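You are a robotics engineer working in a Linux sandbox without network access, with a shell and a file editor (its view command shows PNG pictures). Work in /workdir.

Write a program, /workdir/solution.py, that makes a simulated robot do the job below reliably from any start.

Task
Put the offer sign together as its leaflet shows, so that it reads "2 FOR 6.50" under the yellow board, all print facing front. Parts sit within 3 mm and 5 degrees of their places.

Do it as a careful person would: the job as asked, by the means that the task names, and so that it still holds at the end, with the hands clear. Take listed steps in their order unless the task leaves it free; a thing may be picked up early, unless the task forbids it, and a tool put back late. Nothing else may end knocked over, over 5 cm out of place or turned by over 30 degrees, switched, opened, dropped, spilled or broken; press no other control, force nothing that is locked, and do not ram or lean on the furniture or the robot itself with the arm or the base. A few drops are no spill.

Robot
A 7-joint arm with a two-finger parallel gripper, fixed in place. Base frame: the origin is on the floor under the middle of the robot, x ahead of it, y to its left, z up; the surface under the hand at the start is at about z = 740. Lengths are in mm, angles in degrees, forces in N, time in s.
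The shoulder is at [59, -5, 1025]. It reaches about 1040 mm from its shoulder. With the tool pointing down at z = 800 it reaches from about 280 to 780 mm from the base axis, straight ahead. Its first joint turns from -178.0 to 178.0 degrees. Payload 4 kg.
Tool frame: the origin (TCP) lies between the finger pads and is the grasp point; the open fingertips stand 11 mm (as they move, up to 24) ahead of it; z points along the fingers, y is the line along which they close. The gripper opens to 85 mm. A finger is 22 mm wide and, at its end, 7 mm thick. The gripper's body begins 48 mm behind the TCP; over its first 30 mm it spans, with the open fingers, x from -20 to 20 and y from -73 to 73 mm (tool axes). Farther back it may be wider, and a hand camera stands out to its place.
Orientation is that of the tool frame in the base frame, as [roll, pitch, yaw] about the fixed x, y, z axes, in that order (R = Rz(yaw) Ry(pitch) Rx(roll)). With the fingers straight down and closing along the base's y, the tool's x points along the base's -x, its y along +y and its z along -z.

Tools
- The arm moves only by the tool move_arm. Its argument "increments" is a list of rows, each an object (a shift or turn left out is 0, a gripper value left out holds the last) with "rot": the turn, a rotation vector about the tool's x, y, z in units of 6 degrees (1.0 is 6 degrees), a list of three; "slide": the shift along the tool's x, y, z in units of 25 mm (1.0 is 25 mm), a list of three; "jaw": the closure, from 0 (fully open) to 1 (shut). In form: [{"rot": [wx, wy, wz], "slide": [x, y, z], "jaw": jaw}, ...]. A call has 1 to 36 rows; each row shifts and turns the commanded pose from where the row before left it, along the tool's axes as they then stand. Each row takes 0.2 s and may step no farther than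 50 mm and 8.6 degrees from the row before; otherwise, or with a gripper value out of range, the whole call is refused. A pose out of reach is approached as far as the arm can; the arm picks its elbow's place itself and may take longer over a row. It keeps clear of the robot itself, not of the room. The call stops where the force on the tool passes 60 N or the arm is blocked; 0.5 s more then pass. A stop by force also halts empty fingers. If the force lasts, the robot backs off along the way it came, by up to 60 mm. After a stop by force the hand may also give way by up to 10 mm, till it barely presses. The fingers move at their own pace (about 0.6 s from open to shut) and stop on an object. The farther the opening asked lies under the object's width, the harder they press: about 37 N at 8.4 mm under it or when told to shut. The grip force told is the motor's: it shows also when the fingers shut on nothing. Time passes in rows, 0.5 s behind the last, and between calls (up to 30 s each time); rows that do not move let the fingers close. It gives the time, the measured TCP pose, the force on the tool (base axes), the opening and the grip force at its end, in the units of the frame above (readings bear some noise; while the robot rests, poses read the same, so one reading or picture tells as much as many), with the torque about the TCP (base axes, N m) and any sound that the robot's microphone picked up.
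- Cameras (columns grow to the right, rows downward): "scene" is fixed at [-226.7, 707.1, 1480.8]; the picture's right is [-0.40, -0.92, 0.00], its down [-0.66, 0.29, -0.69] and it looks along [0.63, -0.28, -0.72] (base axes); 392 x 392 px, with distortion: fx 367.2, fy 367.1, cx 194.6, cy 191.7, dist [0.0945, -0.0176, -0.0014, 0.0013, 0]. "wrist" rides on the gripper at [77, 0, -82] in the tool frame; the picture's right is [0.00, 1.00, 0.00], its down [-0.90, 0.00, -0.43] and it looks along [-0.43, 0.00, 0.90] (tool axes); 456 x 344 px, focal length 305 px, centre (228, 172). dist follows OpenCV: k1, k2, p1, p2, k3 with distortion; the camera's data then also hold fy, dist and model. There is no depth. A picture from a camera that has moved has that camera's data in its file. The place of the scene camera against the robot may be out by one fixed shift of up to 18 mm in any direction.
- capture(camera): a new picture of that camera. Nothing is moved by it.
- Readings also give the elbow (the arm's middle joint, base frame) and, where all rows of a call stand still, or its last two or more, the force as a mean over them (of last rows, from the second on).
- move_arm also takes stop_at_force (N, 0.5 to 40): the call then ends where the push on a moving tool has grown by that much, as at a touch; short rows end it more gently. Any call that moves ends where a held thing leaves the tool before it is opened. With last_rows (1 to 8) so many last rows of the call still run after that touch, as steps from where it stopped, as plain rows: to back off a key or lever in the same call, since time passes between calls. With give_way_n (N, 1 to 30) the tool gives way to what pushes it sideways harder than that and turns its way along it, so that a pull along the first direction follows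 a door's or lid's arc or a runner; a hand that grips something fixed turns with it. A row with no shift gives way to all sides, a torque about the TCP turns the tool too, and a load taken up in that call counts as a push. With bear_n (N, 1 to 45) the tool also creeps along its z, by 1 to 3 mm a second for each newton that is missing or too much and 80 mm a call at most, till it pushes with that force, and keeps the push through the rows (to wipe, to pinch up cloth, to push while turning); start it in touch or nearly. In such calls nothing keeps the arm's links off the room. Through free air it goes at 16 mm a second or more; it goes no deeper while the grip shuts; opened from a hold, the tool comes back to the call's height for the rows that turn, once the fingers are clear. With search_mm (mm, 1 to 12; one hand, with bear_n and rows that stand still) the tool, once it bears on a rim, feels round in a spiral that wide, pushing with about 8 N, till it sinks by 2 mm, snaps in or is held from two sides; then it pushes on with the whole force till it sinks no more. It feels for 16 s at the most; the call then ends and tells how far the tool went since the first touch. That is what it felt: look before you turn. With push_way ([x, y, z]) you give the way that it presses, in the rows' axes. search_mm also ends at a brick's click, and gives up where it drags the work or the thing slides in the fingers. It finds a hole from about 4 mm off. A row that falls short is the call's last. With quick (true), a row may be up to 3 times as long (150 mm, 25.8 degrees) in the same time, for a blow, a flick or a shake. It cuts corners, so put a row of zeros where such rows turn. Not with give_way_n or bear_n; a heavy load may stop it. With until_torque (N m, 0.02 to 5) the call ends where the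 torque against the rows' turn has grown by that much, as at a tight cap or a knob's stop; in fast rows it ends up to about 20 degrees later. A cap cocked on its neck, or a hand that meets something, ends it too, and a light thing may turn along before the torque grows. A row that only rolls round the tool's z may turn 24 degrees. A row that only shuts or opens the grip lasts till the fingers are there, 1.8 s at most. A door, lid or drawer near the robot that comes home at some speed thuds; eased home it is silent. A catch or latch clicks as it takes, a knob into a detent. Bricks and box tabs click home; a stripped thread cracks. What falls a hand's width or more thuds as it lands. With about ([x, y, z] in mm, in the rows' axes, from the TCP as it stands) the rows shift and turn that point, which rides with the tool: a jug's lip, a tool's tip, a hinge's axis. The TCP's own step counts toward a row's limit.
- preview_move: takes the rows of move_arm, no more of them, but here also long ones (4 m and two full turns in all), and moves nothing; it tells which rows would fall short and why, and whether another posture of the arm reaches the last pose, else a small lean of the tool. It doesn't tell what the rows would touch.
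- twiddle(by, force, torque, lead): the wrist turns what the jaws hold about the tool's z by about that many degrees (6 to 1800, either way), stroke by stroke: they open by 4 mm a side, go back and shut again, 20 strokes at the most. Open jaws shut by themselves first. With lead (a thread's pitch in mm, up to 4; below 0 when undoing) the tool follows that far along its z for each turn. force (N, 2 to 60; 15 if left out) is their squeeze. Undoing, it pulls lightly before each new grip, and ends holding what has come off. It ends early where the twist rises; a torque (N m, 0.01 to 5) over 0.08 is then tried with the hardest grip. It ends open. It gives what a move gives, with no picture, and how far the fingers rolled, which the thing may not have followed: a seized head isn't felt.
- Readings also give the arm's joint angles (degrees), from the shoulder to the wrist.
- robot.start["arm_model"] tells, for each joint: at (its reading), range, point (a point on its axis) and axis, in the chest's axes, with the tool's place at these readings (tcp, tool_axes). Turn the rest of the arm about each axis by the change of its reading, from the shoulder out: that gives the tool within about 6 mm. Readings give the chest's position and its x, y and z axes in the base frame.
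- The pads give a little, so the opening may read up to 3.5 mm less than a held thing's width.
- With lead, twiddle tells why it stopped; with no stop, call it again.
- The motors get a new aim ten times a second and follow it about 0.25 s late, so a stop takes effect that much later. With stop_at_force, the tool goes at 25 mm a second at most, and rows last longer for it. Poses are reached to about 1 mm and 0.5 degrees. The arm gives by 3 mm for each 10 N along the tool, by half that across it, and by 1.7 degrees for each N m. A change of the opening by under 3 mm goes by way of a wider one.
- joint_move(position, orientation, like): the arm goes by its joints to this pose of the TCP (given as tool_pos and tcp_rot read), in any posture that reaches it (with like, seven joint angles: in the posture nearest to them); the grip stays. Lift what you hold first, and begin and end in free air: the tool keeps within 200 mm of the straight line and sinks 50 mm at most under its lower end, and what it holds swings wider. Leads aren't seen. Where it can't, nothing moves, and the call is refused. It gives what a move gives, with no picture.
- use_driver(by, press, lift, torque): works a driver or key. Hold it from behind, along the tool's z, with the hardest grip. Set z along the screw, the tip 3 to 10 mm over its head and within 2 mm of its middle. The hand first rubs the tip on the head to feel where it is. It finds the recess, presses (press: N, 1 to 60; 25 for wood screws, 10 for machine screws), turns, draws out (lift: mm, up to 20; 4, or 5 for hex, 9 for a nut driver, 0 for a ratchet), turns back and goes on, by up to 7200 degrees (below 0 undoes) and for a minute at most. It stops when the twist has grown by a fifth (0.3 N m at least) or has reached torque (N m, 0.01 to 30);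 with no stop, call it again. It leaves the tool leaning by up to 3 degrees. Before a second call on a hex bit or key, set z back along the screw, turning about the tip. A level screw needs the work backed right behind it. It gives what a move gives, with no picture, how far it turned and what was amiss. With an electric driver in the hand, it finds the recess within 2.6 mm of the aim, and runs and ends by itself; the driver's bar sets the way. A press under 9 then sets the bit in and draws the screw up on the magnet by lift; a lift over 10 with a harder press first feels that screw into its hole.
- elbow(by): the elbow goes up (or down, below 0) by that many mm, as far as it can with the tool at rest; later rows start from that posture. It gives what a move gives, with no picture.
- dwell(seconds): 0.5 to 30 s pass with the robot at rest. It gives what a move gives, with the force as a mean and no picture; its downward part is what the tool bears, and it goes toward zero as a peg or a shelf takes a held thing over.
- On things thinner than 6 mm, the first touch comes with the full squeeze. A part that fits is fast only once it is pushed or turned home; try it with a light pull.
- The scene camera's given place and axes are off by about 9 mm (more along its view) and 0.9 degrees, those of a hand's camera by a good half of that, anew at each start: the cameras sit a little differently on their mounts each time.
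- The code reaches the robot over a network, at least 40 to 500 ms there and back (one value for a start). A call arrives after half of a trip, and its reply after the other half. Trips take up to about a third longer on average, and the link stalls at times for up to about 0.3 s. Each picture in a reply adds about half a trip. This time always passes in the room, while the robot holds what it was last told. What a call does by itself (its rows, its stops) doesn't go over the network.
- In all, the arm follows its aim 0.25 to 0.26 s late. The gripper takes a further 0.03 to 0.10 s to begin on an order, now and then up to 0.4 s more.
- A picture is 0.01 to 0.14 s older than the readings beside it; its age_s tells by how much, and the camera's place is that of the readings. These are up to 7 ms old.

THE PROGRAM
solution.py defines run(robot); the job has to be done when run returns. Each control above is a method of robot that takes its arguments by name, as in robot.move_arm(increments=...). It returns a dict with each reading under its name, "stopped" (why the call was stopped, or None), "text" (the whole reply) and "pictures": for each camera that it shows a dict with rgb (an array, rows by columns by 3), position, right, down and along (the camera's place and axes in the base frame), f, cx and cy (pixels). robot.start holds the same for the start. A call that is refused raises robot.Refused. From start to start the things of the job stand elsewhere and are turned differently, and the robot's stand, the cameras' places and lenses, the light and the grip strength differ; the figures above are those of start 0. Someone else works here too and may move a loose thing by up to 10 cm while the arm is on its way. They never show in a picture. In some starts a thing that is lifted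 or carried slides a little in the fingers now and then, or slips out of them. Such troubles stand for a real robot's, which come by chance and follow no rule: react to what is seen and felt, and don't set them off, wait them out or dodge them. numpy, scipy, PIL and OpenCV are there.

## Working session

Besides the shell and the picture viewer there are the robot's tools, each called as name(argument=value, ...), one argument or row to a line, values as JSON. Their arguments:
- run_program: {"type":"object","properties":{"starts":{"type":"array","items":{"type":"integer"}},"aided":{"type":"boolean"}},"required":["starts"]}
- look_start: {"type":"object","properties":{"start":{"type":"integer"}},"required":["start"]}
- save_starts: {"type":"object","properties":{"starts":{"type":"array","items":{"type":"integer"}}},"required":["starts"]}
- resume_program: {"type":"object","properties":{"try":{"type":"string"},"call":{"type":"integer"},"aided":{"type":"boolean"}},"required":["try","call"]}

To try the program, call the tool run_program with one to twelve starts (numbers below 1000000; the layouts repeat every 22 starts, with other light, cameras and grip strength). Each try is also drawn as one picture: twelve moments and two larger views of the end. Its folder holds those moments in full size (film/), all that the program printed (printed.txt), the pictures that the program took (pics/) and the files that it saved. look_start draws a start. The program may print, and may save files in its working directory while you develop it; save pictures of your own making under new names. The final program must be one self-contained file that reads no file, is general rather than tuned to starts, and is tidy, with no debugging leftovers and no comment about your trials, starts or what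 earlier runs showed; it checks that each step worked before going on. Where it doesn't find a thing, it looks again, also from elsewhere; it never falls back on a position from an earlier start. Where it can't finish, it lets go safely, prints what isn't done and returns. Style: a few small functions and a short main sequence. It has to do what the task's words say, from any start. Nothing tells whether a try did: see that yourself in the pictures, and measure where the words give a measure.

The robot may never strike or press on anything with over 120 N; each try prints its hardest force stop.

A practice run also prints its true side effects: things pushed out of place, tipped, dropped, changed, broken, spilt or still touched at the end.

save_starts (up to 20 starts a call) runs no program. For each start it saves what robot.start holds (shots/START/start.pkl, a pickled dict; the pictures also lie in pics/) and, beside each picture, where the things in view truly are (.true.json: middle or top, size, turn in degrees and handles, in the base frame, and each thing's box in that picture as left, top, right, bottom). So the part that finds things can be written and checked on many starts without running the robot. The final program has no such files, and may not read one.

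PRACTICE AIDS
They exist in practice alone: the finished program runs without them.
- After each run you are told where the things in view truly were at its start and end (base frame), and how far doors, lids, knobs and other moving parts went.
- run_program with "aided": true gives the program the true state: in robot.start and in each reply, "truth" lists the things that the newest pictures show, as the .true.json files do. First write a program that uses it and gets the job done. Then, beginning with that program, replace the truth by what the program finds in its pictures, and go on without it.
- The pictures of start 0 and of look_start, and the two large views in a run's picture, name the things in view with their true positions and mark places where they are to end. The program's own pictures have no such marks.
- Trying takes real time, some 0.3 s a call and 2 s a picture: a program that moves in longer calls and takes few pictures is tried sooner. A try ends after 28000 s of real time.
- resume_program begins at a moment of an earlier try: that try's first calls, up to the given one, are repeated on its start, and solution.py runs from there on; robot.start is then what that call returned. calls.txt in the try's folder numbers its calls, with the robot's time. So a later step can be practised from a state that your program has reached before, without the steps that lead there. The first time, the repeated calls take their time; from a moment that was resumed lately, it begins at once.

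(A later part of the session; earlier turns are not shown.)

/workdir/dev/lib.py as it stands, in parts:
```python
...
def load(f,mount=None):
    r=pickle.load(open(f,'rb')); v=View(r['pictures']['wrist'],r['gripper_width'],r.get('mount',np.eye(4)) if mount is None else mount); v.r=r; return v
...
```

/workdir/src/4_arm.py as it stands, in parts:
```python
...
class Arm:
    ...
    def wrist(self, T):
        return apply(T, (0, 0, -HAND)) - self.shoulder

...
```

View /workdir/runs/030_start347/film.png

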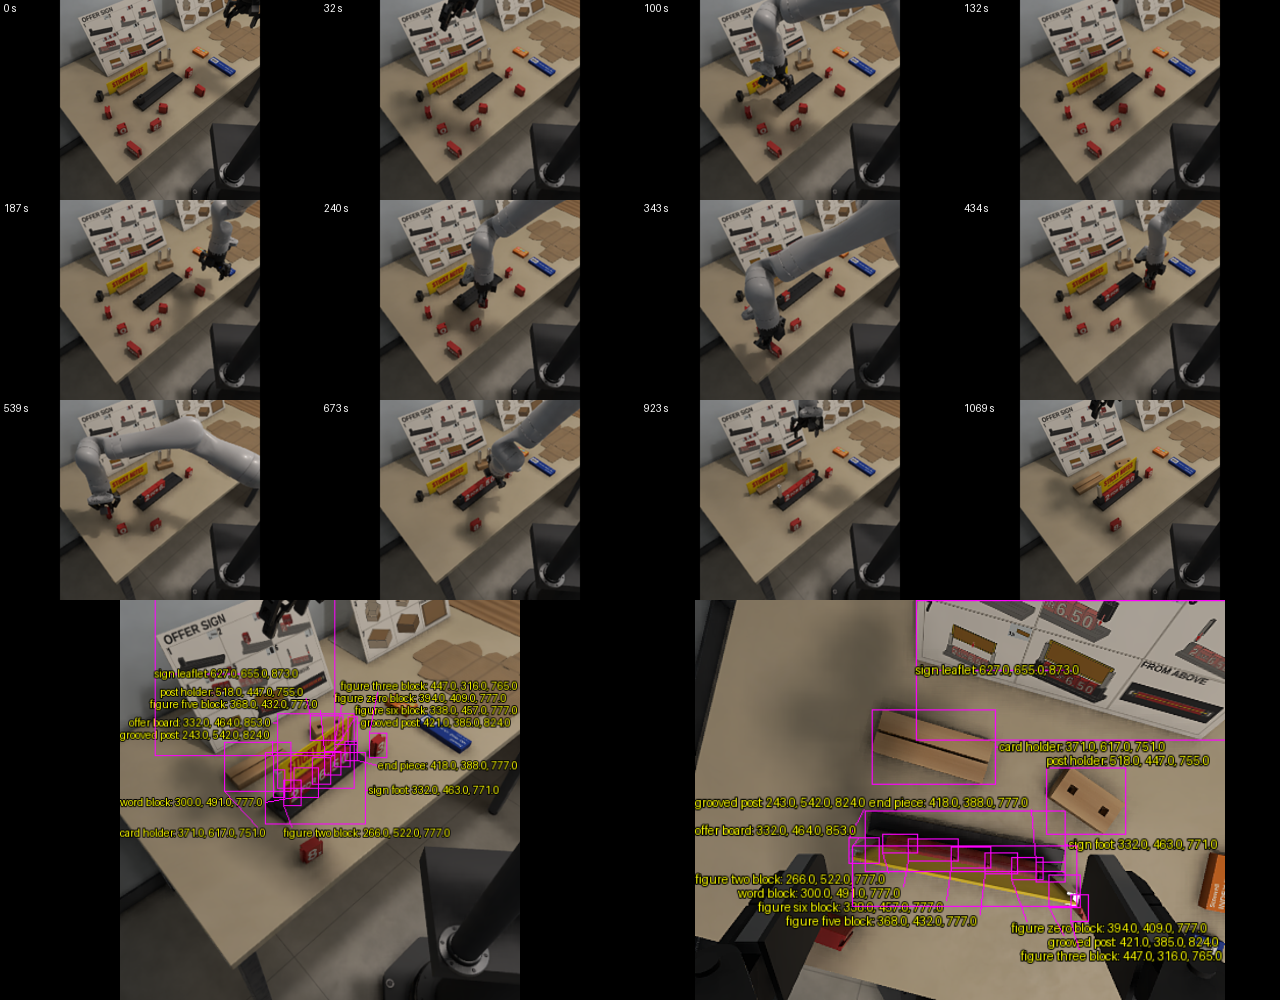

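run_program(
  starts=[330,331,332,333,334,335,336,337,338,339,340],
)

```text
start 330: the program ran to its end; ended at 1598 s after 531 calls; force stops 0; side effects: none; picture: runs/031_start330/film.png
truly, at the start (base frame, mm): sign foot middle [332.0, 477.0, 771.0], turned -47.0 degrees; figure two block middle [219.0, 327.0, 765.0], turned -30.0 degrees; word block middle [214.0, 633.0, 765.0], turned 27.0 degrees; figure six block middle [576.0, 226.0, 765.0], turned -29.0 degrees; figure five block middle [445.0, 593.0, 765.0], turned 152.0 degrees; figure zero block middle [317.0, 328.0, 765.0], turned -178.0 degrees; end piece middle [99.0, 563.0, 765.0], turned -49.0 degrees; grooved post middle [556.0, 491.0, 798.0], turned -136.0 degrees; grooved post middle [592.0, 454.0, 798.0], turned -136.0 degrees; offer board middle [432.0, 512.0, 785.0], turned -44.0 degrees; figure eight block middle [158.0, 430.0, 765.0], turned -50.0 degrees; card holder middle [432.0, 511.0, 751.0], turned -44.0 degrees; figure three block middle [483.0, 281.0, 765.0], turned -40.0 degrees
truly, at the end (base frame, mm): sign foot middle [332.0, 477.0, 771.0], turned -47.0 degrees; figure two block middle [272.0, 541.0, 777.0], turned -47.0 degrees; word block middle [304.0, 508.0, 777.0], turned -47.0 degrees; figure six block middle [339.0, 470.0, 777.0], turned -48.0 degrees; figure five block middle [366.0, 440.0, 777.0], turned -48.0 degrees; figure zero block middle [389.0, 415.0, 777.0], turned -47.0 degrees; end piece middle [410.0, 392.0, 777.0], turned -47.0 degrees; grooved post middle [251.0, 564.0, 824.0], turned -47.0 degrees; grooved post middle [413.0, 388.0, 824.0], turned 133.0 degrees; offer board middle [332.0, 476.0, 853.0], turned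 -47.0 degrees; card holder middle [434.0, 513.0, 751.0], turned -44.0 degrees; sign leaflet middle [530.0, 745.0, 873.0], turned -48.0 degrees; figure eight block middle [158.0, 430.0, 765.0], turned -50.0 degrees; post holder middle [574.0, 473.0, 755.0], turned -46.0 degrees
truly, parts that move: brown mailer left outer wall turns from 90 (shut) to 0 (open) degrees: -0 at the start, -0 to -0 on the way, -0 at the end; brown mailer left front ear turns from 90 (shut) to 0 (open) degrees: -0 at the start, -0 to -0 on the way, -0 at the end; brown mailer left inner wall turns from 90 (shut) to 0 (open) degrees: 0 at the start, 0 to 0 on the way, 0 at the end; brown mailer left back ear turns from 90 (shut) to 0 (open) degrees: 0 at the start, 0 to 0 on the way, 0 at the end; brown mailer left wall top turns from 90 (shut) to 0 (open) degrees: 0 at the start, 0 to 0 on the way, 0 at the end

start 331: the program ran to its end; ended at 1083 s after 367 calls; force stops 0; side effects: none; picture: runs/031_start331/film.png
truly, at the start (base frame, mm): sign foot middle [279.0, 497.0, 771.0], turned -30.0 degrees; figure two block middle [456.0, 389.0, 765.0], turned 61.0 degrees; word block middle [248.0, 285.0, 765.0], turned 150.0 degrees; figure six block middle [604.0, 385.0, 765.0], turned 32.0 degrees; figure five block middle [219.0, 404.0, 765.0], turned -42.0 degrees; figure zero block middle [45.0, 484.0, 765.0], turned 92.0 degrees; end piece middle [37.0, 679.0, 765.0], turned -172.0 degrees; grooved post middle [497.0, 466.0, 798.0], turned -137.0 degrees; grooved post middle [532.0, 428.0, 798.0], turned -137.0 degrees; offer board middle [374.0, 630.0, 785.0], turned -41.0 degrees; figure eight block middle [122.0, 465.0, 765.0], turned -50.0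 degrees
truly, at the end (base frame, mm): sign foot middle [279.0, 497.0, 771.0], turned -30.0 degrees; figure two block middle [203.0, 542.0, 777.0], turned -30.0 degrees; word block middle [242.0, 519.0, 777.0], turned -30.0 degrees; figure six block middle [286.0, 493.0, 777.0], turned -30.0 degrees; figure five block middle [320.0, 473.0, 777.0], turned -30.0 degrees; figure zero block middle [350.0, 456.0, 777.0], turned -30.0 degrees; end piece middle [377.0, 441.0, 777.0], turned -30.0 degrees; grooved post middle [381.0, 438.0, 824.0], turned 150.0 degrees; grooved post middle [177.0, 558.0, 824.0], turned -30.0 degrees; offer board middle [279.0, 498.0, 853.0], turned -30.0 degrees; card holder middle [375.0, 630.0, 751.0], turned -41.0 degrees; figure eight block middle [122.0, 465.0, 765.0], turned -50.0 degrees; sign leaflet middle [581.0, 696.0, 873.0], turned -40.0 degrees
truly, parts that move: brown mailer left inner wall turns from 90 (shut) to 0 (open) degrees: 0 at the start, 0 to 0 on the way, 0 at the end; brown mailer left wall top turns from 90 (shut) to 0 (open) degrees: 0 at the start, 0 to 0 on the way, 0 at the end; brown mailer left back ear turns from 90 (shut) to 0 (open) degrees: 0 at the start, 0 to 0 on the way, 0 at the end; brown mailer left outer wall turns from 90 (shut) to 0 (open) degrees: -0 at the start, -0 to -0 on the way, -0 at the end

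start 332: the program ran to its end; ended at 841 s after 330 calls; force stops 0; side effects: none; picture: runs/031_start332/film.png
truly, at the start (base frame, mm): sign foot middle [249.0, 487.0, 771.0], turned 119.0 degrees; figure two block middle [386.0, 270.0, 765.0], turned 19.0 degrees; word block middle [134.0, 645.0, 765.0], turned 171.0 degrees; figure six block middle [578.0, 360.0, 765.0], turned 79.0 degrees; figure five block middle [78.0, 585.0, 765.0], turned 94.0 degrees; figure zero block middle [-15.0, 565.0, 765.0], turned 130.0 degrees; end piece middle [153.0, 720.0, 765.0], turned -10.0 degrees; grooved post middle [478.0, 454.0, 798.0], turned -150.0 degrees; grooved post middle [504.0, 409.0, 798.0], turned -150.0 degrees; offer board middle [348.0, 610.0, 785.0], turned -39.0 degrees; figure three block middle [447.0, 316.0, 765.0], turned -40.0 degrees; post holder middle [491.0, 431.0, 755.0], turned -60.0 degrees; pen carton middle [523.0, 134.0, 749.0], turned 44.0 degrees; figure eight block middle [122.0, 465.0, 765.0], turned -50.0 degrees; index tab carton middle [636.0, 240.0, 749.0], turned 49.0 degrees
truly, at the end (base frame, mm): sign foot middle [249.0, 487.0, 771.0], turned 119.0 degrees; figure two block middle [292.0, 411.0, 777.0], turned 119.0 degrees; word block middle [269.0, 451.0, 777.0], turned 119.0 degrees; figure six block middle [245.0, 496.0, 777.0], turned 119.0 degrees; figure five block middle [225.0, 530.0, 777.0], turned 120.0 degrees; figure zero block middle [208.0, 560.0, 777.0], turned 119.0 degrees; end piece middle [193.0, 588.0, 777.0], turned 119.0 degrees; grooved post middle [191.0, 592.0, 824.0], turned -61.0 degrees; grooved post middle [307.0, 383.0, 824.0], turned 119.0 degrees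; offer board middle [249.0, 488.0, 853.0], turned 119.0 degrees; card holder middle [348.0, 610.0, 751.0], turned -39.0 degrees; sign leaflet middle [511.0, 680.0, 873.0], turned -46.0 degrees; figure eight block middle [122.0, 465.0, 765.0], turned -50.0 degrees
truly, parts that move: brown mailer left inner wall turns from 90 (shut) to 0 (open) degrees: 0 at the start, 0 to 0 on the way, 0 at the end; brown mailer left wall top turns from 90 (shut) to 0 (open) degrees: 0 at the start, 0 to 0 on the way, 0 at the end; brown mailer left back ear turns from 90 (shut) to 0 (open) degrees: 0 at the start, 0 to 0 on the way, 0 at the end; brown mailer left outer wall turns from 90 (shut) to 0 (open) degrees: -0 at the start, -0 to -0 on the way, -0 at the end; brown mailer left lid wing turns from 90 (shut) to 0 (open) degrees: 0 at the start, 0 to 0 on the way, 0 at the end

start 333: the program ran to its end; ended at 962 s after 359 calls; force stops 0; side effects: none; picture: runs/031_start333/film.png
truly, at the start (base frame, mm): sign foot middle [424.0, 430.0, 771.0], turned -47.0 degrees; figure two block middle [192.0, 613.0, 765.0], turned -27.0 degrees; word block middle [275.0, 682.0, 765.0], turned -108.0 degrees; figure six block middle [463.0, 262.0, 765.0], turned -119.0 degrees; figure five block middle [276.0, 552.0, 765.0], turned -135.0 degrees; figure zero block middle [202.0, 534.0, 765.0], turned 67.0 degrees; end piece middle [393.0, 654.0, 765.0], turned -136.0 degrees; grooved post middle [649.0, 400.0, 798.0], turned -133.0 degrees; grooved post middle [687.0, 364.0, 798.0], turned -133.0 degrees; offer board middle [491.0, 530.0, 785.0], turned -66.0 degrees; figure eight block middle [264.0, 465.0, 765.0], turned -50.0 degrees
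truly, at the end (base frame, mm): sign foot middle [425.0, 430.0, 771.0], turned -47.0 degrees; figure two block middle [364.0, 495.0, 777.0], turned -47.0 degrees; word block middle [396.0, 461.0, 777.0], turned -47.0 degrees; figure six block middle [431.0, 423.0, 777.0], turned -47.0 degrees; figure five block middle [458.0, 394.0, 777.0], turned -47.0 degrees; figure zero block middle [482.0, 369.0, 777.0], turned -46.0 degrees; end piece middle [503.0, 346.0, 777.0], turned -47.0 degrees; grooved post middle [343.0, 517.0, 824.0], turned -47.0 degrees; grooved post middle [506.0, 343.0, 824.0], turned 133.0 degrees; offer board middle [424.0, 431.0, 853.0], turned -47.0 degrees; card holder middle [491.0, 530.0, 751.0], turned -66.0 degrees; figure eight block middle [264.0, 465.0, 765.0], turned -50.0 degrees; figure three block middle [589.0, 316.0, 765.0], turned -40.0 degrees
truly, parts that move: brown mailer left front ear turns from 90 (shut) to 0 (open) degrees: -0 at the start, -0 to -0 on the way, -0 at the end; brown mailer front wall turns from 90 (shut) to 0 (open) degrees: 0 at the start, 0 to 0 on the way, 0 at the end; brown mailer left outer wall turns from 90 (shut) to 0 (open) degrees: -0 at the start, -0 to -0 on the way, -0 at the end; brown mailer left wall top turns from 90 (shut) to 0 (open) degrees: 0 at the start, 0 to 0 on the way, 0 at the end; brown mailer left inner wall turns from 90 (shut) to 0 (open) degrees: 0 at the start, 0 to 0 on the way, 0 at the end

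start 334: the program ran to its end; ended at 1545 s after 736 calls; force stops 0; side effects: none; picture: runs/031_start334/film.png
truly, at the start (base frame, mm): sign foot middle [310.0, 491.0, 771.0], turned -59.0 degrees; figure two block middle [252.0, 347.0, 765.0], turned -96.0 degrees; word block middle [209.0, 424.0, 765.0], turned -125.0 degrees; figure six block middle [625.0, 497.0, 765.0], turned -46.0 degrees; figure five block middle [132.0, 615.0, 765.0], turned 126.0 degrees; figure zero block middle [197.0, 806.0, 765.0], turned 159.0 degrees; end piece middle [178.0, 704.0, 765.0], turned 109.0 degrees; grooved post middle [533.0, 401.0, 798.0], turned -104.0 degrees; grooved post middle [583.0, 389.0, 798.0], turned -104.0 degrees; offer board middle [404.0, 600.0, 785.0], turned -54.0 degrees; figure three block middle [483.0, 352.0, 765.0], turned -40.0 degrees; pen carton middle [559.0, 170.0, 749.0], turned 44.0 degrees; post holder middle [558.0, 395.0, 755.0], turned -14.0 degrees; index tab carton middle [672.0, 276.0, 749.0], turned 49.0 degrees
truly, at the end (base frame, mm): sign foot middle [310.0, 491.0, 771.0], turned -59.0 degrees; figure two block middle [264.0, 566.0, 777.0], turned -59.0 degrees; word block middle [292.0, 521.0, 777.0], turned -59.0 degrees; figure six block middle [215.0, 407.0, 765.0], turned -150.0 degrees; figure five block middle [132.0, 615.0, 765.0], turned 126.0 degrees; figure zero block middle [197.0, 806.0, 765.0], turned 159.0 degrees; end piece middle [178.0, 704.0, 765.0], turned 109.0 degrees; grooved post middle [533.0, 401.0, 798.0], turned -104.0 degrees; grooved post middle [583.0, 389.0, 798.0], turned -104.0 degrees; offer board middle [404.0, 600.0, 785.0], turned -54.0 degrees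; card holder middle [403.0, 599.0, 751.0], turned -54.0 degrees; figure eight block middle [158.0, 500.0, 765.0], turned -50.0 degrees
truly, parts that move: brown mailer left front ear turns from 90 (shut) to 0 (open) degrees: -0 at the start, -0 to -0 on the way, -0 at the end; brown mailer left outer wall turns from 90 (shut) to 0 (open) degrees: -0 at the start, -0 to -0 on the way, -0 at the end; brown mailer left wall top turns from 90 (shut) to 0 (open) degrees: 0 at the start, 0 to 0 on the way, 0 at the end; brown mailer front wall turns from 90 (shut) to 0 (open) degrees: 0 at the start, 0 to 0 on the way, 0 at the end; brown mailer left inner wall turns from 90 (shut) to 0 (open) degrees: 0 at the start, 0 to 0 on the way, 0 at the end; brown mailer left back ear turns from 90 (shut) to 0 (open) degrees: 0 at the start, 0 to 0 on the way, 0 at the end
Not in place: ['6.', '5', '0', 'end piece', 'left post', 'right post', 'board']. Reason: the block does not enter its joint.

start 335: the program ran to its end; ended at 847 s after 321 calls; force stops 0; side effects: none; picture: runs/031_start335/film.png
truly, at the start (base frame, mm): sign foot middle [234.0, 532.0, 771.0], turned -29.0 degrees; figure two block middle [402.0, 420.0, 765.0], turned -77.0 degrees; word block middle [518.0, 294.0, 765.0], turned -131.0 degrees; figure six block middle [479.0, 204.0, 765.0], turned 119.0 degrees; figure five block middle [246.0, 355.0, 765.0], turned 58.0 degrees; figure zero block middle [239.0, 727.0, 765.0], turned -150.0 degrees; end piece middle [180.0, 433.0, 765.0], turned -81.0 degrees; grooved post middle [496.0, 458.0, 798.0], turned -117.0 degrees; grooved post middle [543.0, 435.0, 798.0], turned -117.0 degrees; offer board middle [375.0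, 572.0, 785.0], turned -41.0 degrees; figure eight block middle [122.0, 465.0, 765.0], turned -50.0 degrees; card holder middle [375.0, 572.0, 751.0], turned -41.0 degrees; figure three block middle [447.0, 316.0, 765.0], turned -40.0 degrees; post holder middle [520.0, 447.0, 755.0], turned -27.0 degrees
truly, at the end (base frame, mm): sign foot middle [234.0, 532.0, 771.0], turned -29.0 degrees; figure two block middle [157.0, 575.0, 777.0], turned -28.0 degrees; word block middle [198.0, 552.0, 777.0], turned -29.0 degrees; figure six block middle [243.0, 527.0, 777.0], turned -28.0 degrees; figure five block middle [277.0, 508.0, 777.0], turned -29.0 degrees; figure zero block middle [308.0, 492.0, 777.0], turned -28.0 degrees; end piece middle [335.0, 477.0, 777.0], turned -29.0 degrees; grooved post middle [130.0, 589.0, 824.0], turned -29.0 degrees; grooved post middle [339.0, 475.0, 824.0], turned 151.0 degrees; offer board middle [233.0, 533.0, 853.0], turned -29.0 degrees; card holder middle [375.0, 572.0, 751.0], turned -41.0 degrees; figure eight block middle [122.0, 465.0, 765.0], turned -50.0 degrees; sign leaflet middle [482.0, 764.0, 873.0], turned -33.0 degrees
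truly, parts that move: brown mailer left inner wall turns from 90 (shut) to 0 (open) degrees: 0 at the start, 0 to 0 on the way, 0 at the end; brown mailer left wall top turns from 90 (shut) to 0 (open) degrees: 0 at the start, 0 to 0 on the way, 0 at the end; brown mailer left outer wall turns from 90 (shut) to 0 (open) degrees: -0 at the start, -0 to -0 on the way, -0 at the end; brown mailer left back ear turns from 90 (shut) to 0 (open) degrees: 0 at the start, 0 to 0 on the way, 0 at the end

start 336: the program ran to its end; ended at 1031 s after 352 calls; force stops 0; side effects: none; picture: runs/031_start336/film.png
truly, at the start (base frame, mm): sign foot middle [309.0, 444.0, 771.0], turned 139.0 degrees; figure two block middle [374.0, 194.0, 765.0], turned 136.0 degrees; word block middle [299.0, 262.0, 765.0], turned 174.0 degrees; figure six block middle [501.0, 399.0, 765.0], turned 117.0 degrees; figure five block middle [169.0, 568.0, 765.0], turned -79.0 degrees; figure zero block middle [239.0, 788.0, 765.0], turned 67.0 degrees; end piece middle [216.0, 696.0, 765.0], turned 70.0 degrees; grooved post middle [583.0, 375.0, 798.0], turned -167.0 degrees; grooved post middle [595.0, 325.0, 798.0], turned -167.0 degrees; offer board middle [436.0, 579.0, 785.0], turned -30.0 degrees; figure three block middle [483.0, 281.0, 765.0], turned -40.0 degrees; post holder middle [589.0, 350.0, 755.0], turned -77.0 degrees; card holder middle [435.0, 578.0, 751.0], turned -30.0 degrees; pen carton middle [559.0, 99.0, 749.0], turned 44.0 degrees; index tab carton middle [672.0, 205.0, 749.0], turned 49.0 degrees; figure eight block middle [158.0, 430.0, 765.0], turned -50.0 degrees
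truly, at the end (base frame, mm): sign foot middle [309.0, 444.0, 771.0], turned 139.0 degrees; figure two block middle [376.0, 387.0, 777.0], turned 140.0 degrees; word block middle [340.0, 417.0, 777.0], turned 140.0 degrees; figure six block middle [301.0, 450.0, 777.0], turned 139.0 degrees; figure five block middle [271.0, 476.0, 777.0], turned 139.0 degrees; figure zero block middle [245.0, 498.0, 777.0], turned 140.0 degrees; end piece middle [221.0, 519.0, 777.0], turned 139.0 degrees; grooved post middle [218.0, 522.0, 824.0], turned -40.0 degrees; grooved post middle [400.0, 367.0, 824.0], turned 139.0 degrees; offer board middle [310.0, 444.0, 853.0], turned 140.0 degrees; card holder middle [435.0, 578.0, 751.0], turned -30.0 degrees; sign leaflet middle [531.0, 736.0, 873.0], turned -41.0 degrees; figure eight block middle [158.0, 430.0, 765.0], turned -50.0 degrees
truly, parts that move: brown mailer left front ear turns from 90 (shut) to 0 (open) degrees: -0 at the start, -0 to -0 on the way, -0 at the end; brown mailer left outer wall turns from 90 (shut) to 0 (open) degrees: -0 at the start, -0 to -0 on the way, -0 at the end; brown mailer left wall top turns from 90 (shut) to 0 (open) degrees: 0 at the start, 0 to 0 on the way, 0 at the end; brown mailer left inner wall turns from 90 (shut) to 0 (open) degrees: 0 at the start, 0 to 0 on the way, 0 at the end; brown mailer front wall turns from 90 (shut) to 0 (open) degrees: 0 at the start, 0 to 0 on the way, 0 at the end; brown mailer left back ear turns from 90 (shut) to 0 (open) degrees: 0 at the start, 0 to 0 on the way, 0 at the end

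start 337: the program ran to its end; ended at 867 s after 323 calls; force stops 0; side effects: none; picture: runs/031_start337/film.png
truly, at the start (base frame, mm): sign foot middle [337.0, 470.0, 771.0], turned -45.0 degrees; figure two block middle [343.0, 342.0, 765.0], turned 41.0 degrees; word block middle [79.0, 645.0, 765.0], turned 110.0 degrees; figure six block middle [634.0, 288.0, 765.0], turned 111.0 degrees; figure five block middle [222.0, 476.0, 765.0], turned 136.0 degrees; figure zero block middle [310.0, 701.0, 765.0], turned 85.0 degrees; end piece middle [117.0, 534.0, 765.0], turned -130.0 degrees; grooved post middle [554.0, 503.0, 798.0], turned -143.0 degrees; grooved post middle [585.0, 462.0, 798.0], turned -143.0 degrees; offer board middle [374.0, 553.0, 785.0], turned -44.0 degrees; figure eight block middle [158.0, 430.0, 765.0], turned -50.0 degrees; arm sleeve pack middle [-403.0, 729.0, 981.0], turned 39.0 degrees
truly, at the end (base frame, mm): sign foot middle [337.0, 470.0, 771.0], turned -45.0 degrees; figure two block middle [274.0, 532.0, 777.0], turned -44.0 degrees; word block middle [307.0, 499.0, 777.0], turned -45.0 degrees; figure six block middle [344.0, 462.0, 777.0], turned -45.0 degrees; figure five block middle [372.0, 435.0, 777.0], turned -44.0 degrees; figure zero block middle [397.0, 410.0, 777.0], turned -45.0 degrees; end piece middle [419.0, 389.0, 777.0], turned -45.0 degrees; grooved post middle [422.0, 385.0, 824.0], turned 135.0 degrees; grooved post middle [252.0, 553.0, 824.0], turned -45.0 degrees; offer board middle [337.0, 470.0, 853.0], turned -45.0 degrees; card holder middle [374.0, 553.0, 751.0], turned -43.0 degrees; post holder middle [570.0, 482.0, 755.0], turned -53.0 degrees; sign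 leaflet middle [658.0, 635.0, 873.0], turned -49.0 degrees; figure eight block middle [158.0, 430.0, 765.0], turned -50.0 degrees
truly, parts that move: brown mailer left inner wall turns from 90 (shut) to 0 (open) degrees: 0 at the start, 0 to 0 on the way, 0 at the end; brown mailer left wall top turns from 90 (shut) to 0 (open) degrees: 0 at the start, 0 to 0 on the way, 0 at the end; brown mailer left back ear turns from 90 (shut) to 0 (open) degrees: 0 at the start, 0 to 0 on the way, 0 at the end; brown mailer left outer wall turns from 90 (shut) to 0 (open) degrees: -0 at the start, -0 to -0 on the way, -0 at the end

start 338: the program ran to its end; ended at 794 s after 300 calls; force stops 0; side effects: none; picture: runs/031_start338/film.png
truly, at the start (base frame, mm): sign foot middle [329.0, 315.0, 771.0], turned 140.0 degrees; figure two block middle [523.0, 87.0, 765.0], turned -165.0 degrees; word block middle [195.0, 530.0, 765.0], turned -166.0 degrees; figure six block middle [205.0, 262.0, 765.0], turned 161.0 degrees; figure five block middle [368.0, 609.0, 765.0], turned -134.0 degrees; figure zero block middle [125.0, 476.0, 765.0], turned 34.0 degrees; end piece middle [397.0, 372.0, 765.0], turned -82.0 degrees; grooved post middle [563.0, 270.0, 798.0], turned -166.0 degrees; grooved post middle [575.0, 219.0, 798.0], turned -166.0 degrees; offer board middle [407.0, 478.0, 785.0], turned -45.0 degrees; figure eight block middle [158.0, 359.0, 765.0], turned -50.0 degrees
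truly, at the end (base frame, mm): sign foot middle [329.0, 315.0, 771.0], turned 140.0 degrees; figure two block middle [396.0, 258.0, 777.0], turned 140.0 degrees; word block middle [361.0, 288.0, 777.0], turned 140.0 degrees; figure six block middle [322.0, 321.0, 777.0], turned 140.0 degrees; figure five block middle [292.0, 346.0, 777.0], turned 140.0 degrees; figure zero block middle [265.0, 368.0, 777.0], turned 139.0 degrees; end piece middle [242.0, 388.0, 777.0], turned 139.0 degrees; grooved post middle [419.0, 238.0, 824.0], turned 140.0 degrees; grooved post middle [238.0, 392.0, 824.0], turned -41.0 degrees; offer board middle [329.0, 314.0, 853.0], turned 140.0 degrees; sign leaflet middle [586.0, 633.0, 873.0], turned -49.0 degrees; card holder middle [408.0, 479.0, 751.0], turned -45.0 degrees
truly, parts that move: brown mailer left inner wall turns from 90 (shut) to 0 (open) degrees: 0 at the start, 0 to 0 on the way, 0 at the end; brown mailer left wall top turns from 90 (shut) to 0 (open) degrees: 0 at the start, 0 to 0 on the way, 0 at the end; brown mailer left outer wall turns from 90 (shut) to 0 (open) degrees: -0 at the start, -0 to -0 on the way, -0 at the end; brown mailer left back ear turns from 90 (shut) to 0 (open) degrees: 0 at the start, 0 to 0 on the way, 0 at the end

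start 339: the program ran to its end; ended at 805 s after 316 calls; force stops 0; side effects: none; picture: runs/031_start339/film.png
truly, at the start (base frame, mm): sign foot middle [394.0, 401.0, 771.0], turned -44.0 degrees; figure two block middle [363.0, 270.0, 765.0], turned 57.0 degrees; word block middle [489.0, 122.0, 765.0], turned 94.0 degrees; figure six block middle [667.0, 292.0, 765.0], turned -143.0 degrees; figure five block middle [108.0, 606.0, 765.0], turned 114.0 degrees; figure zero block middle [475.0, 540.0, 765.0], turned -42.0 degrees; end piece middle [259.0, 414.0, 765.0], turned -112.0 degrees; grooved post middle [607.0, 419.0, 798.0], turned -130.0 degrees; grooved post middle [647.0, 385.0, 798.0], turned -130.0 degrees; offer board middle [416.0, 511.0, 785.0], turned -41.0 degrees; figure three block middle [518.0, 245.0, 765.0], turned -40.0 degrees; post holder middle [627.0, 402.0, 755.0], turned -40.0 degrees; card holder middle [415.0, 510.0, 751.0], turned -41.0 degrees; pen carton middle [594.0, 64.0, 749.0], turned 44.0 degrees; index tab carton middle [707.0, 170.0, 749.0], turned 49.0 degrees; figure eight block middle [193.0, 394.0, 765.0], turned -50.0 degrees
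truly, at the end (base frame, mm): sign foot middle [394.0, 401.0, 771.0], turned -44.0 degrees; figure two block middle [330.0, 463.0, 777.0], turned -44.0 degrees; word block middle [363.0, 431.0, 777.0], turned -44.0 degrees; figure six block middle [400.0, 395.0, 777.0], turned -44.0 degrees; figure five block middle [429.0, 368.0, 777.0], turned -44.0 degrees; figure zero block middle [454.0, 344.0, 777.0], turned -43.0 degrees; end piece middle [477.0, 322.0, 777.0], turned -44.0 degrees; grooved post middle [308.0, 484.0, 824.0], turned -44.0 degrees; grooved post middle [480.0, 319.0, 824.0], turned 136.0 degrees; offer board middle [394.0, 402.0, 853.0], turned -44.0 degrees; card holder middle [416.0, 511.0, 751.0], turned -42.0 degrees; sign leaflet middle [662.0, 622.0, 873.0], turned -45.0 degrees; post holder middle [628.0, 403.0, 755.0], turned -40.0 degrees; figure three block middle [518.0, 245.0, 765.0], turned -40.0 degrees
truly, parts that move: brown mailer left front ear turns from 90 (shut) to 0 (open) degrees: -0 at the start, -0 to -0 on the way, -0 at the end; brown mailer left wall top turns from 90 (shut) to 0 (open) degrees: 0 at the start, 0 to 0 on the way, 0 at the end; brown mailer left inner wall turns from 90 (shut) to 0 (open) degrees: 0 at the start, 0 to 0 on the way, 0 at the end; brown mailer left outer wall turns from 90 (shut) to 0 (open) degrees: -0 at the start, -0 to -0 on the way, -0 at the end; brown mailer left back ear turns from 90 (shut) to 0 (open) degrees: 0 at the start, 0 to 0 on the way, 0 at the end; brown mailer left lid wing turns from 90 (shut) to 0 (open) degrees: 0 at the start, 0 to 0 on the way, 0 at the end

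start 340: the program ran to its end; ended at 998 s after 349 calls; force stops 0; side effects: none; picture: runs/031_start340/film.png
truly, at the start (base frame, mm): sign foot middle [286.0, 481.0, 771.0], turned -43.0 degrees; figure two block middle [371.0, 244.0, 765.0], turned 164.0 degrees; word block middle [153.0, 662.0, 765.0], turned -130.0 degrees; figure six block middle [489.0, 232.0, 765.0], turned 79.0 degrees; figure five block middle [156.0, 396.0, 765.0], turned -39.0 degrees; figure zero block middle [281.0, 659.0, 765.0], turned -156.0 degrees; end piece middle [249.0, 777.0, 765.0], turned -176.0 degrees; grooved post middle [532.0, 516.0, 798.0], turned -153.0 degrees; grooved post middle [556.0, 469.0, 798.0], turned -153.0 degrees; offer board middle [376.0, 524.0, 785.0], turned -40.0 degrees; figure eight block middle [122.0, 465.0, 765.0], turned -50.0 degrees; card holder middle [375.0, 523.0, 751.0], turned -40.0 degrees
truly, at the end (base frame, mm): sign foot middle [286.0, 481.0, 771.0], turned -43.0 degrees; figure two block middle [220.0, 540.0, 777.0], turned -43.0 degrees; word block middle [254.0, 509.0, 777.0], turned -43.0 degrees; figure six block middle [292.0, 474.0, 777.0], turned -42.0 degrees; figure five block middle [321.0, 448.0, 777.0], turned -42.0 degrees; figure zero block middle [347.0, 425.0, 777.0], turned -42.0 degrees; end piece middle [370.0, 404.0, 777.0], turned -42.0 degrees; grooved post middle [374.0, 401.0, 824.0], turned 137.0 degrees; grooved post middle [198.0, 561.0, 824.0], turned -43.0 degrees; offer board middle [285.0, 482.0, 853.0], turned -42.0 degrees; card holder middle [376.0, 525.0, 751.0], turned -40.0 degrees; sign leaflet middle [557.0, 722.0, 873.0], turned -43.0 degrees;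 figure eight block middle [122.0, 465.0, 765.0], turned -50.0 degrees
truly, parts that move: brown mailer left wall top turns from 90 (shut) to 0 (open) degrees: 0 at the start, 0 to 0 on the way, 0 at the end; brown mailer left outer wall turns from 90 (shut) to 0 (open) degrees: -0 at the start, -0 to -0 on the way, -0 at the end; brown mailer left inner wall turns from 90 (shut) to 0 (open) degrees: 0 at the start, 0 to 0 on the way, 0 at the end; brown mailer left front ear turns from 90 (shut) to 0 (open) degrees: -0 at the start, -0 to -0 on the way, -0 at the end; brown mailer front wall turns from 90 (shut) to 0 (open) degrees: 0 at the start, 0 to 0 on the way, 0 at the end; brown mailer left back ear turns from 90 (shut) to 0 (open) degrees: 0 at the start, 0 to 0 on the way, 0 at the end
```

```bash
cd /workdir && ls runs/030_start347/pics | head -8; ls runs/030_start347/pics | wc -l; cat runs/030_start347/pics/$(ls runs/030_start347/pics | grep json | sed -n 4p)
```

```text
000_scene.json
000_scene.png
000_wrist.json
000_wrist.png
006_wrist.json
006_wrist.png
008_wrist.json
008_wrist.png
166
{"position": [585.4, 216.8, 1209.0], "right": [0.3889, -0.9213, 0.002], "down": [-0.8574, -0.3611, 0.3668], "along": [-0.3372, -0.1443, -0.9303], "f": 305.1, "cx": 228.0, "cy": 172.0, "age_s": 0.044}
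```

```bash
cd /workdir && python3 - <<'E'
import json,glob
for f in sorted(glob.glob('runs/031_start334/pics/*wrist.json'))[22:60]:
    d=json.load(open(f)); print(f[-14:-11], d['position'], d['along'])
E
sed -n 60,150p runs/031_start334/calls.txt | awk '{printf "%s:%s:%s ", $1,$2,substr($4,1,4)} END {print ""}'; cat dev/sheet.py
```

```text
060 [306.9, 589.8, 1251.8] [-0.0076, -0.0225, -0.9997]
062 [195.7, 550.9, 1205.7] [-0.0806, -0.359, -0.9298]
065 [118.8, 636.5, 1255.1] [-0.0006, -0.0245, -0.9997]
068 [372.7, 291.3, 942.6] [0.5335, 0.3051, -0.7889]
070 [509.6, 444.2, 946.0] [0.5631, 0.2519, -0.787]
073 [38.6, 457.5, 946.9] [0.3345, 0.123, -0.9343]
076 [138.9, 399.8, 944.9] [0.3315, -0.1485, -0.9317]
080 [262.8, 421.0, 919.7] [-0.0479, -0.4318, -0.9007]
086 [226.0, 629.9, 948.5] [0.2254, -0.3631, -0.9041]
098 [158.6, 503.2, 953.6] [0.308, 0.1872, -0.9328]
102 [292.6, 519.1, 984.7] [-0.1586, 0.2602, -0.9524]
105 [137.5, 526.1, 944.8] [0.2109, -0.2899, -0.9335]
110 [252.2, 485.0, 920.8] [-0.2486, -0.3578, -0.9]
116 [250.9, 590.0, 948.9] [0.2235, -0.3686, -0.9023]
130 [179.6, 461.1, 958.0] [0.3118, 0.1848, -0.932]
135 [319.8, 477.1, 990.4] [-0.1623, 0.2677, -0.9497]
140 [663.2, 534.9, 927.2] [-0.202, -0.1963, -0.9595]
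145 [512.0, 476.5, 906.4] [-0.2469, -0.149, -0.9575]
152 [421.2, 508.7, 920.7] [0.2171, -0.3704, -0.9032]
158 [277.1, 544.1, 947.0] [0.2231, -0.3651, -0.9038]
165 [277.7, 548.0, 946.9] [0.2223, -0.3754, -0.8998]
172 [274.8, 546.0, 946.3] [0.2294, -0.3695, -0.9004]
178 [276.5, 545.5, 945.9] [0.2269, -0.3699, -0.9008]
185 [276.7, 543.9, 946.0] [0.2264, -0.3657, -0.9028]
191 [276.5, 545.3, 945.4] [0.2265, -0.3726, -0.8999]
198 [276.8, 546.2, 946.0] [0.2285, -0.3724, -0.8995]
204 [277.3, 544.8, 945.1] [0.2292, -0.3651, -0.9023]
211 [275.7, 545.2, 946.0] [0.2291, -0.3648, -0.9025]
217 [275.1, 546.7, 944.7] [0.2288, -0.3748, -0.8984]
224 [276.6, 545.2, 946.1] [0.2215, -0.3742, -0.9005]
230 [276.3, 545.5, 944.8] [0.2219, -0.3719, -0.9013]
236 [275.6, 545.6, 946.2] [0.2269, -0.3696, -0.901]
243 [274.7, 544.7, 946.3] [0.2346, -0.3698, -0.8991]
250 [675.3, 180.9, 1251.9] [-0.0201, -0.0072, -0.9997]
252 [579.5, 240.2, 1207.0] [-0.3363, -0.1588, -0.9282]
255 [597.1, 352.4, 1253.4] [-0.0265, -0.0136, -0.9995]
257 [489.5, 377.4, 1207.1] [-0.2684, -0.2423, -0.9323]
259 [473.3, 489.9, 1253.1] [-0.0118, -0.025, -0.9996]
60:173.1:move 61:173.2:capt 62:175.6:move 63:179.0:move 64:179.2:capt 65:182.7:move 66:184.1:move 67:187.0:move 68:191.2:move 69:191.4:capt 70:193.0:move 71:195.2:move 72:199.3:move 73:202.1:move 74:205.4:move 75:206.8:move 76:209.2:move 77:213.1:move 78:214.8:move 79:214.9:capt 80:222.9:move 81:224.7:move 82:224.9:capt 83:227.0:elbo 84:233.7:move 85:233.8:capt 86:236.1:move 87:237.8:elbo 88:241.1:move 89:241.2:capt 90:244.8:move 91:246.4:move 92:249.2:move 93:253.7:move 94:253.9:capt 95:255.5:move 96:257.8:move 97:261.8:move 98:264.7:move 99:267.1:move 100:274.3:move 101:281.4:move 102:282.8:move 103:285.3:move 104:289.2:move 105:290.8:move 106:291.0:capt 107:292.2:elbo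 108:300.1:move 109:301.9:move 110:302.0:capt 111:312.1:move 112:314.0:elbo 113:318.7:move 114:318.8:capt 115:322.3:move 116:324.1:move 117:327.0:move 118:331.7:move 119:331.8:capt 120:336.4:move 121:337.9:move 122:340.3:move 123:342.0:move 124:346.6:move 125:346.8:capt 126:350.3:move 127:352.1:move 128:355.0:move 129:358.9:move 130:359.0:capt 131:360.6:move 132:362.9:move 133:365.0:move 134:367.2:move 135:369.0:elbo 136:371.2:move 137:371.4:capt 138:373.0:move 139:375.4:move 140:377.3:move 141:379.5:move 142:381.8:move 143:381.9:capt 144:383.6:move 145:385.8:move 146:387.6:move 147:389.8:move 148:392.0:move 149:392.2:capt 150:393.9:move 
import sys
from PIL import Image, ImageDraw
# sheet.py out cols scale rot files...
out,cols,sc,rot=sys.argv[1],int(sys.argv[2]),float(sys.argv[3]),int(sys.argv[4]); fs=sys.argv[5:]
ims=[Image.open(f).convert('RGB').rotate(rot) for f in fs]
w=int(max(i.width for i in ims)*sc);h=int(max(i.height for i in ims)*sc)
S=Image.new('RGB',(cols*w,-(-len(ims)//cols)*h))
for k,i in enumerate(ims):
    S.paste(i.resize((int(i.width*sc),int(i.height*sc)),Image.LANCZOS),((k%cols)*w,(k//cols)*h))
    ImageDraw.Draw(S).text(((k%cols)*w+3,(k//cols)*h+3),fs[k].split('/')[-1],fill=(0,255,255))
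S.save(out)
```

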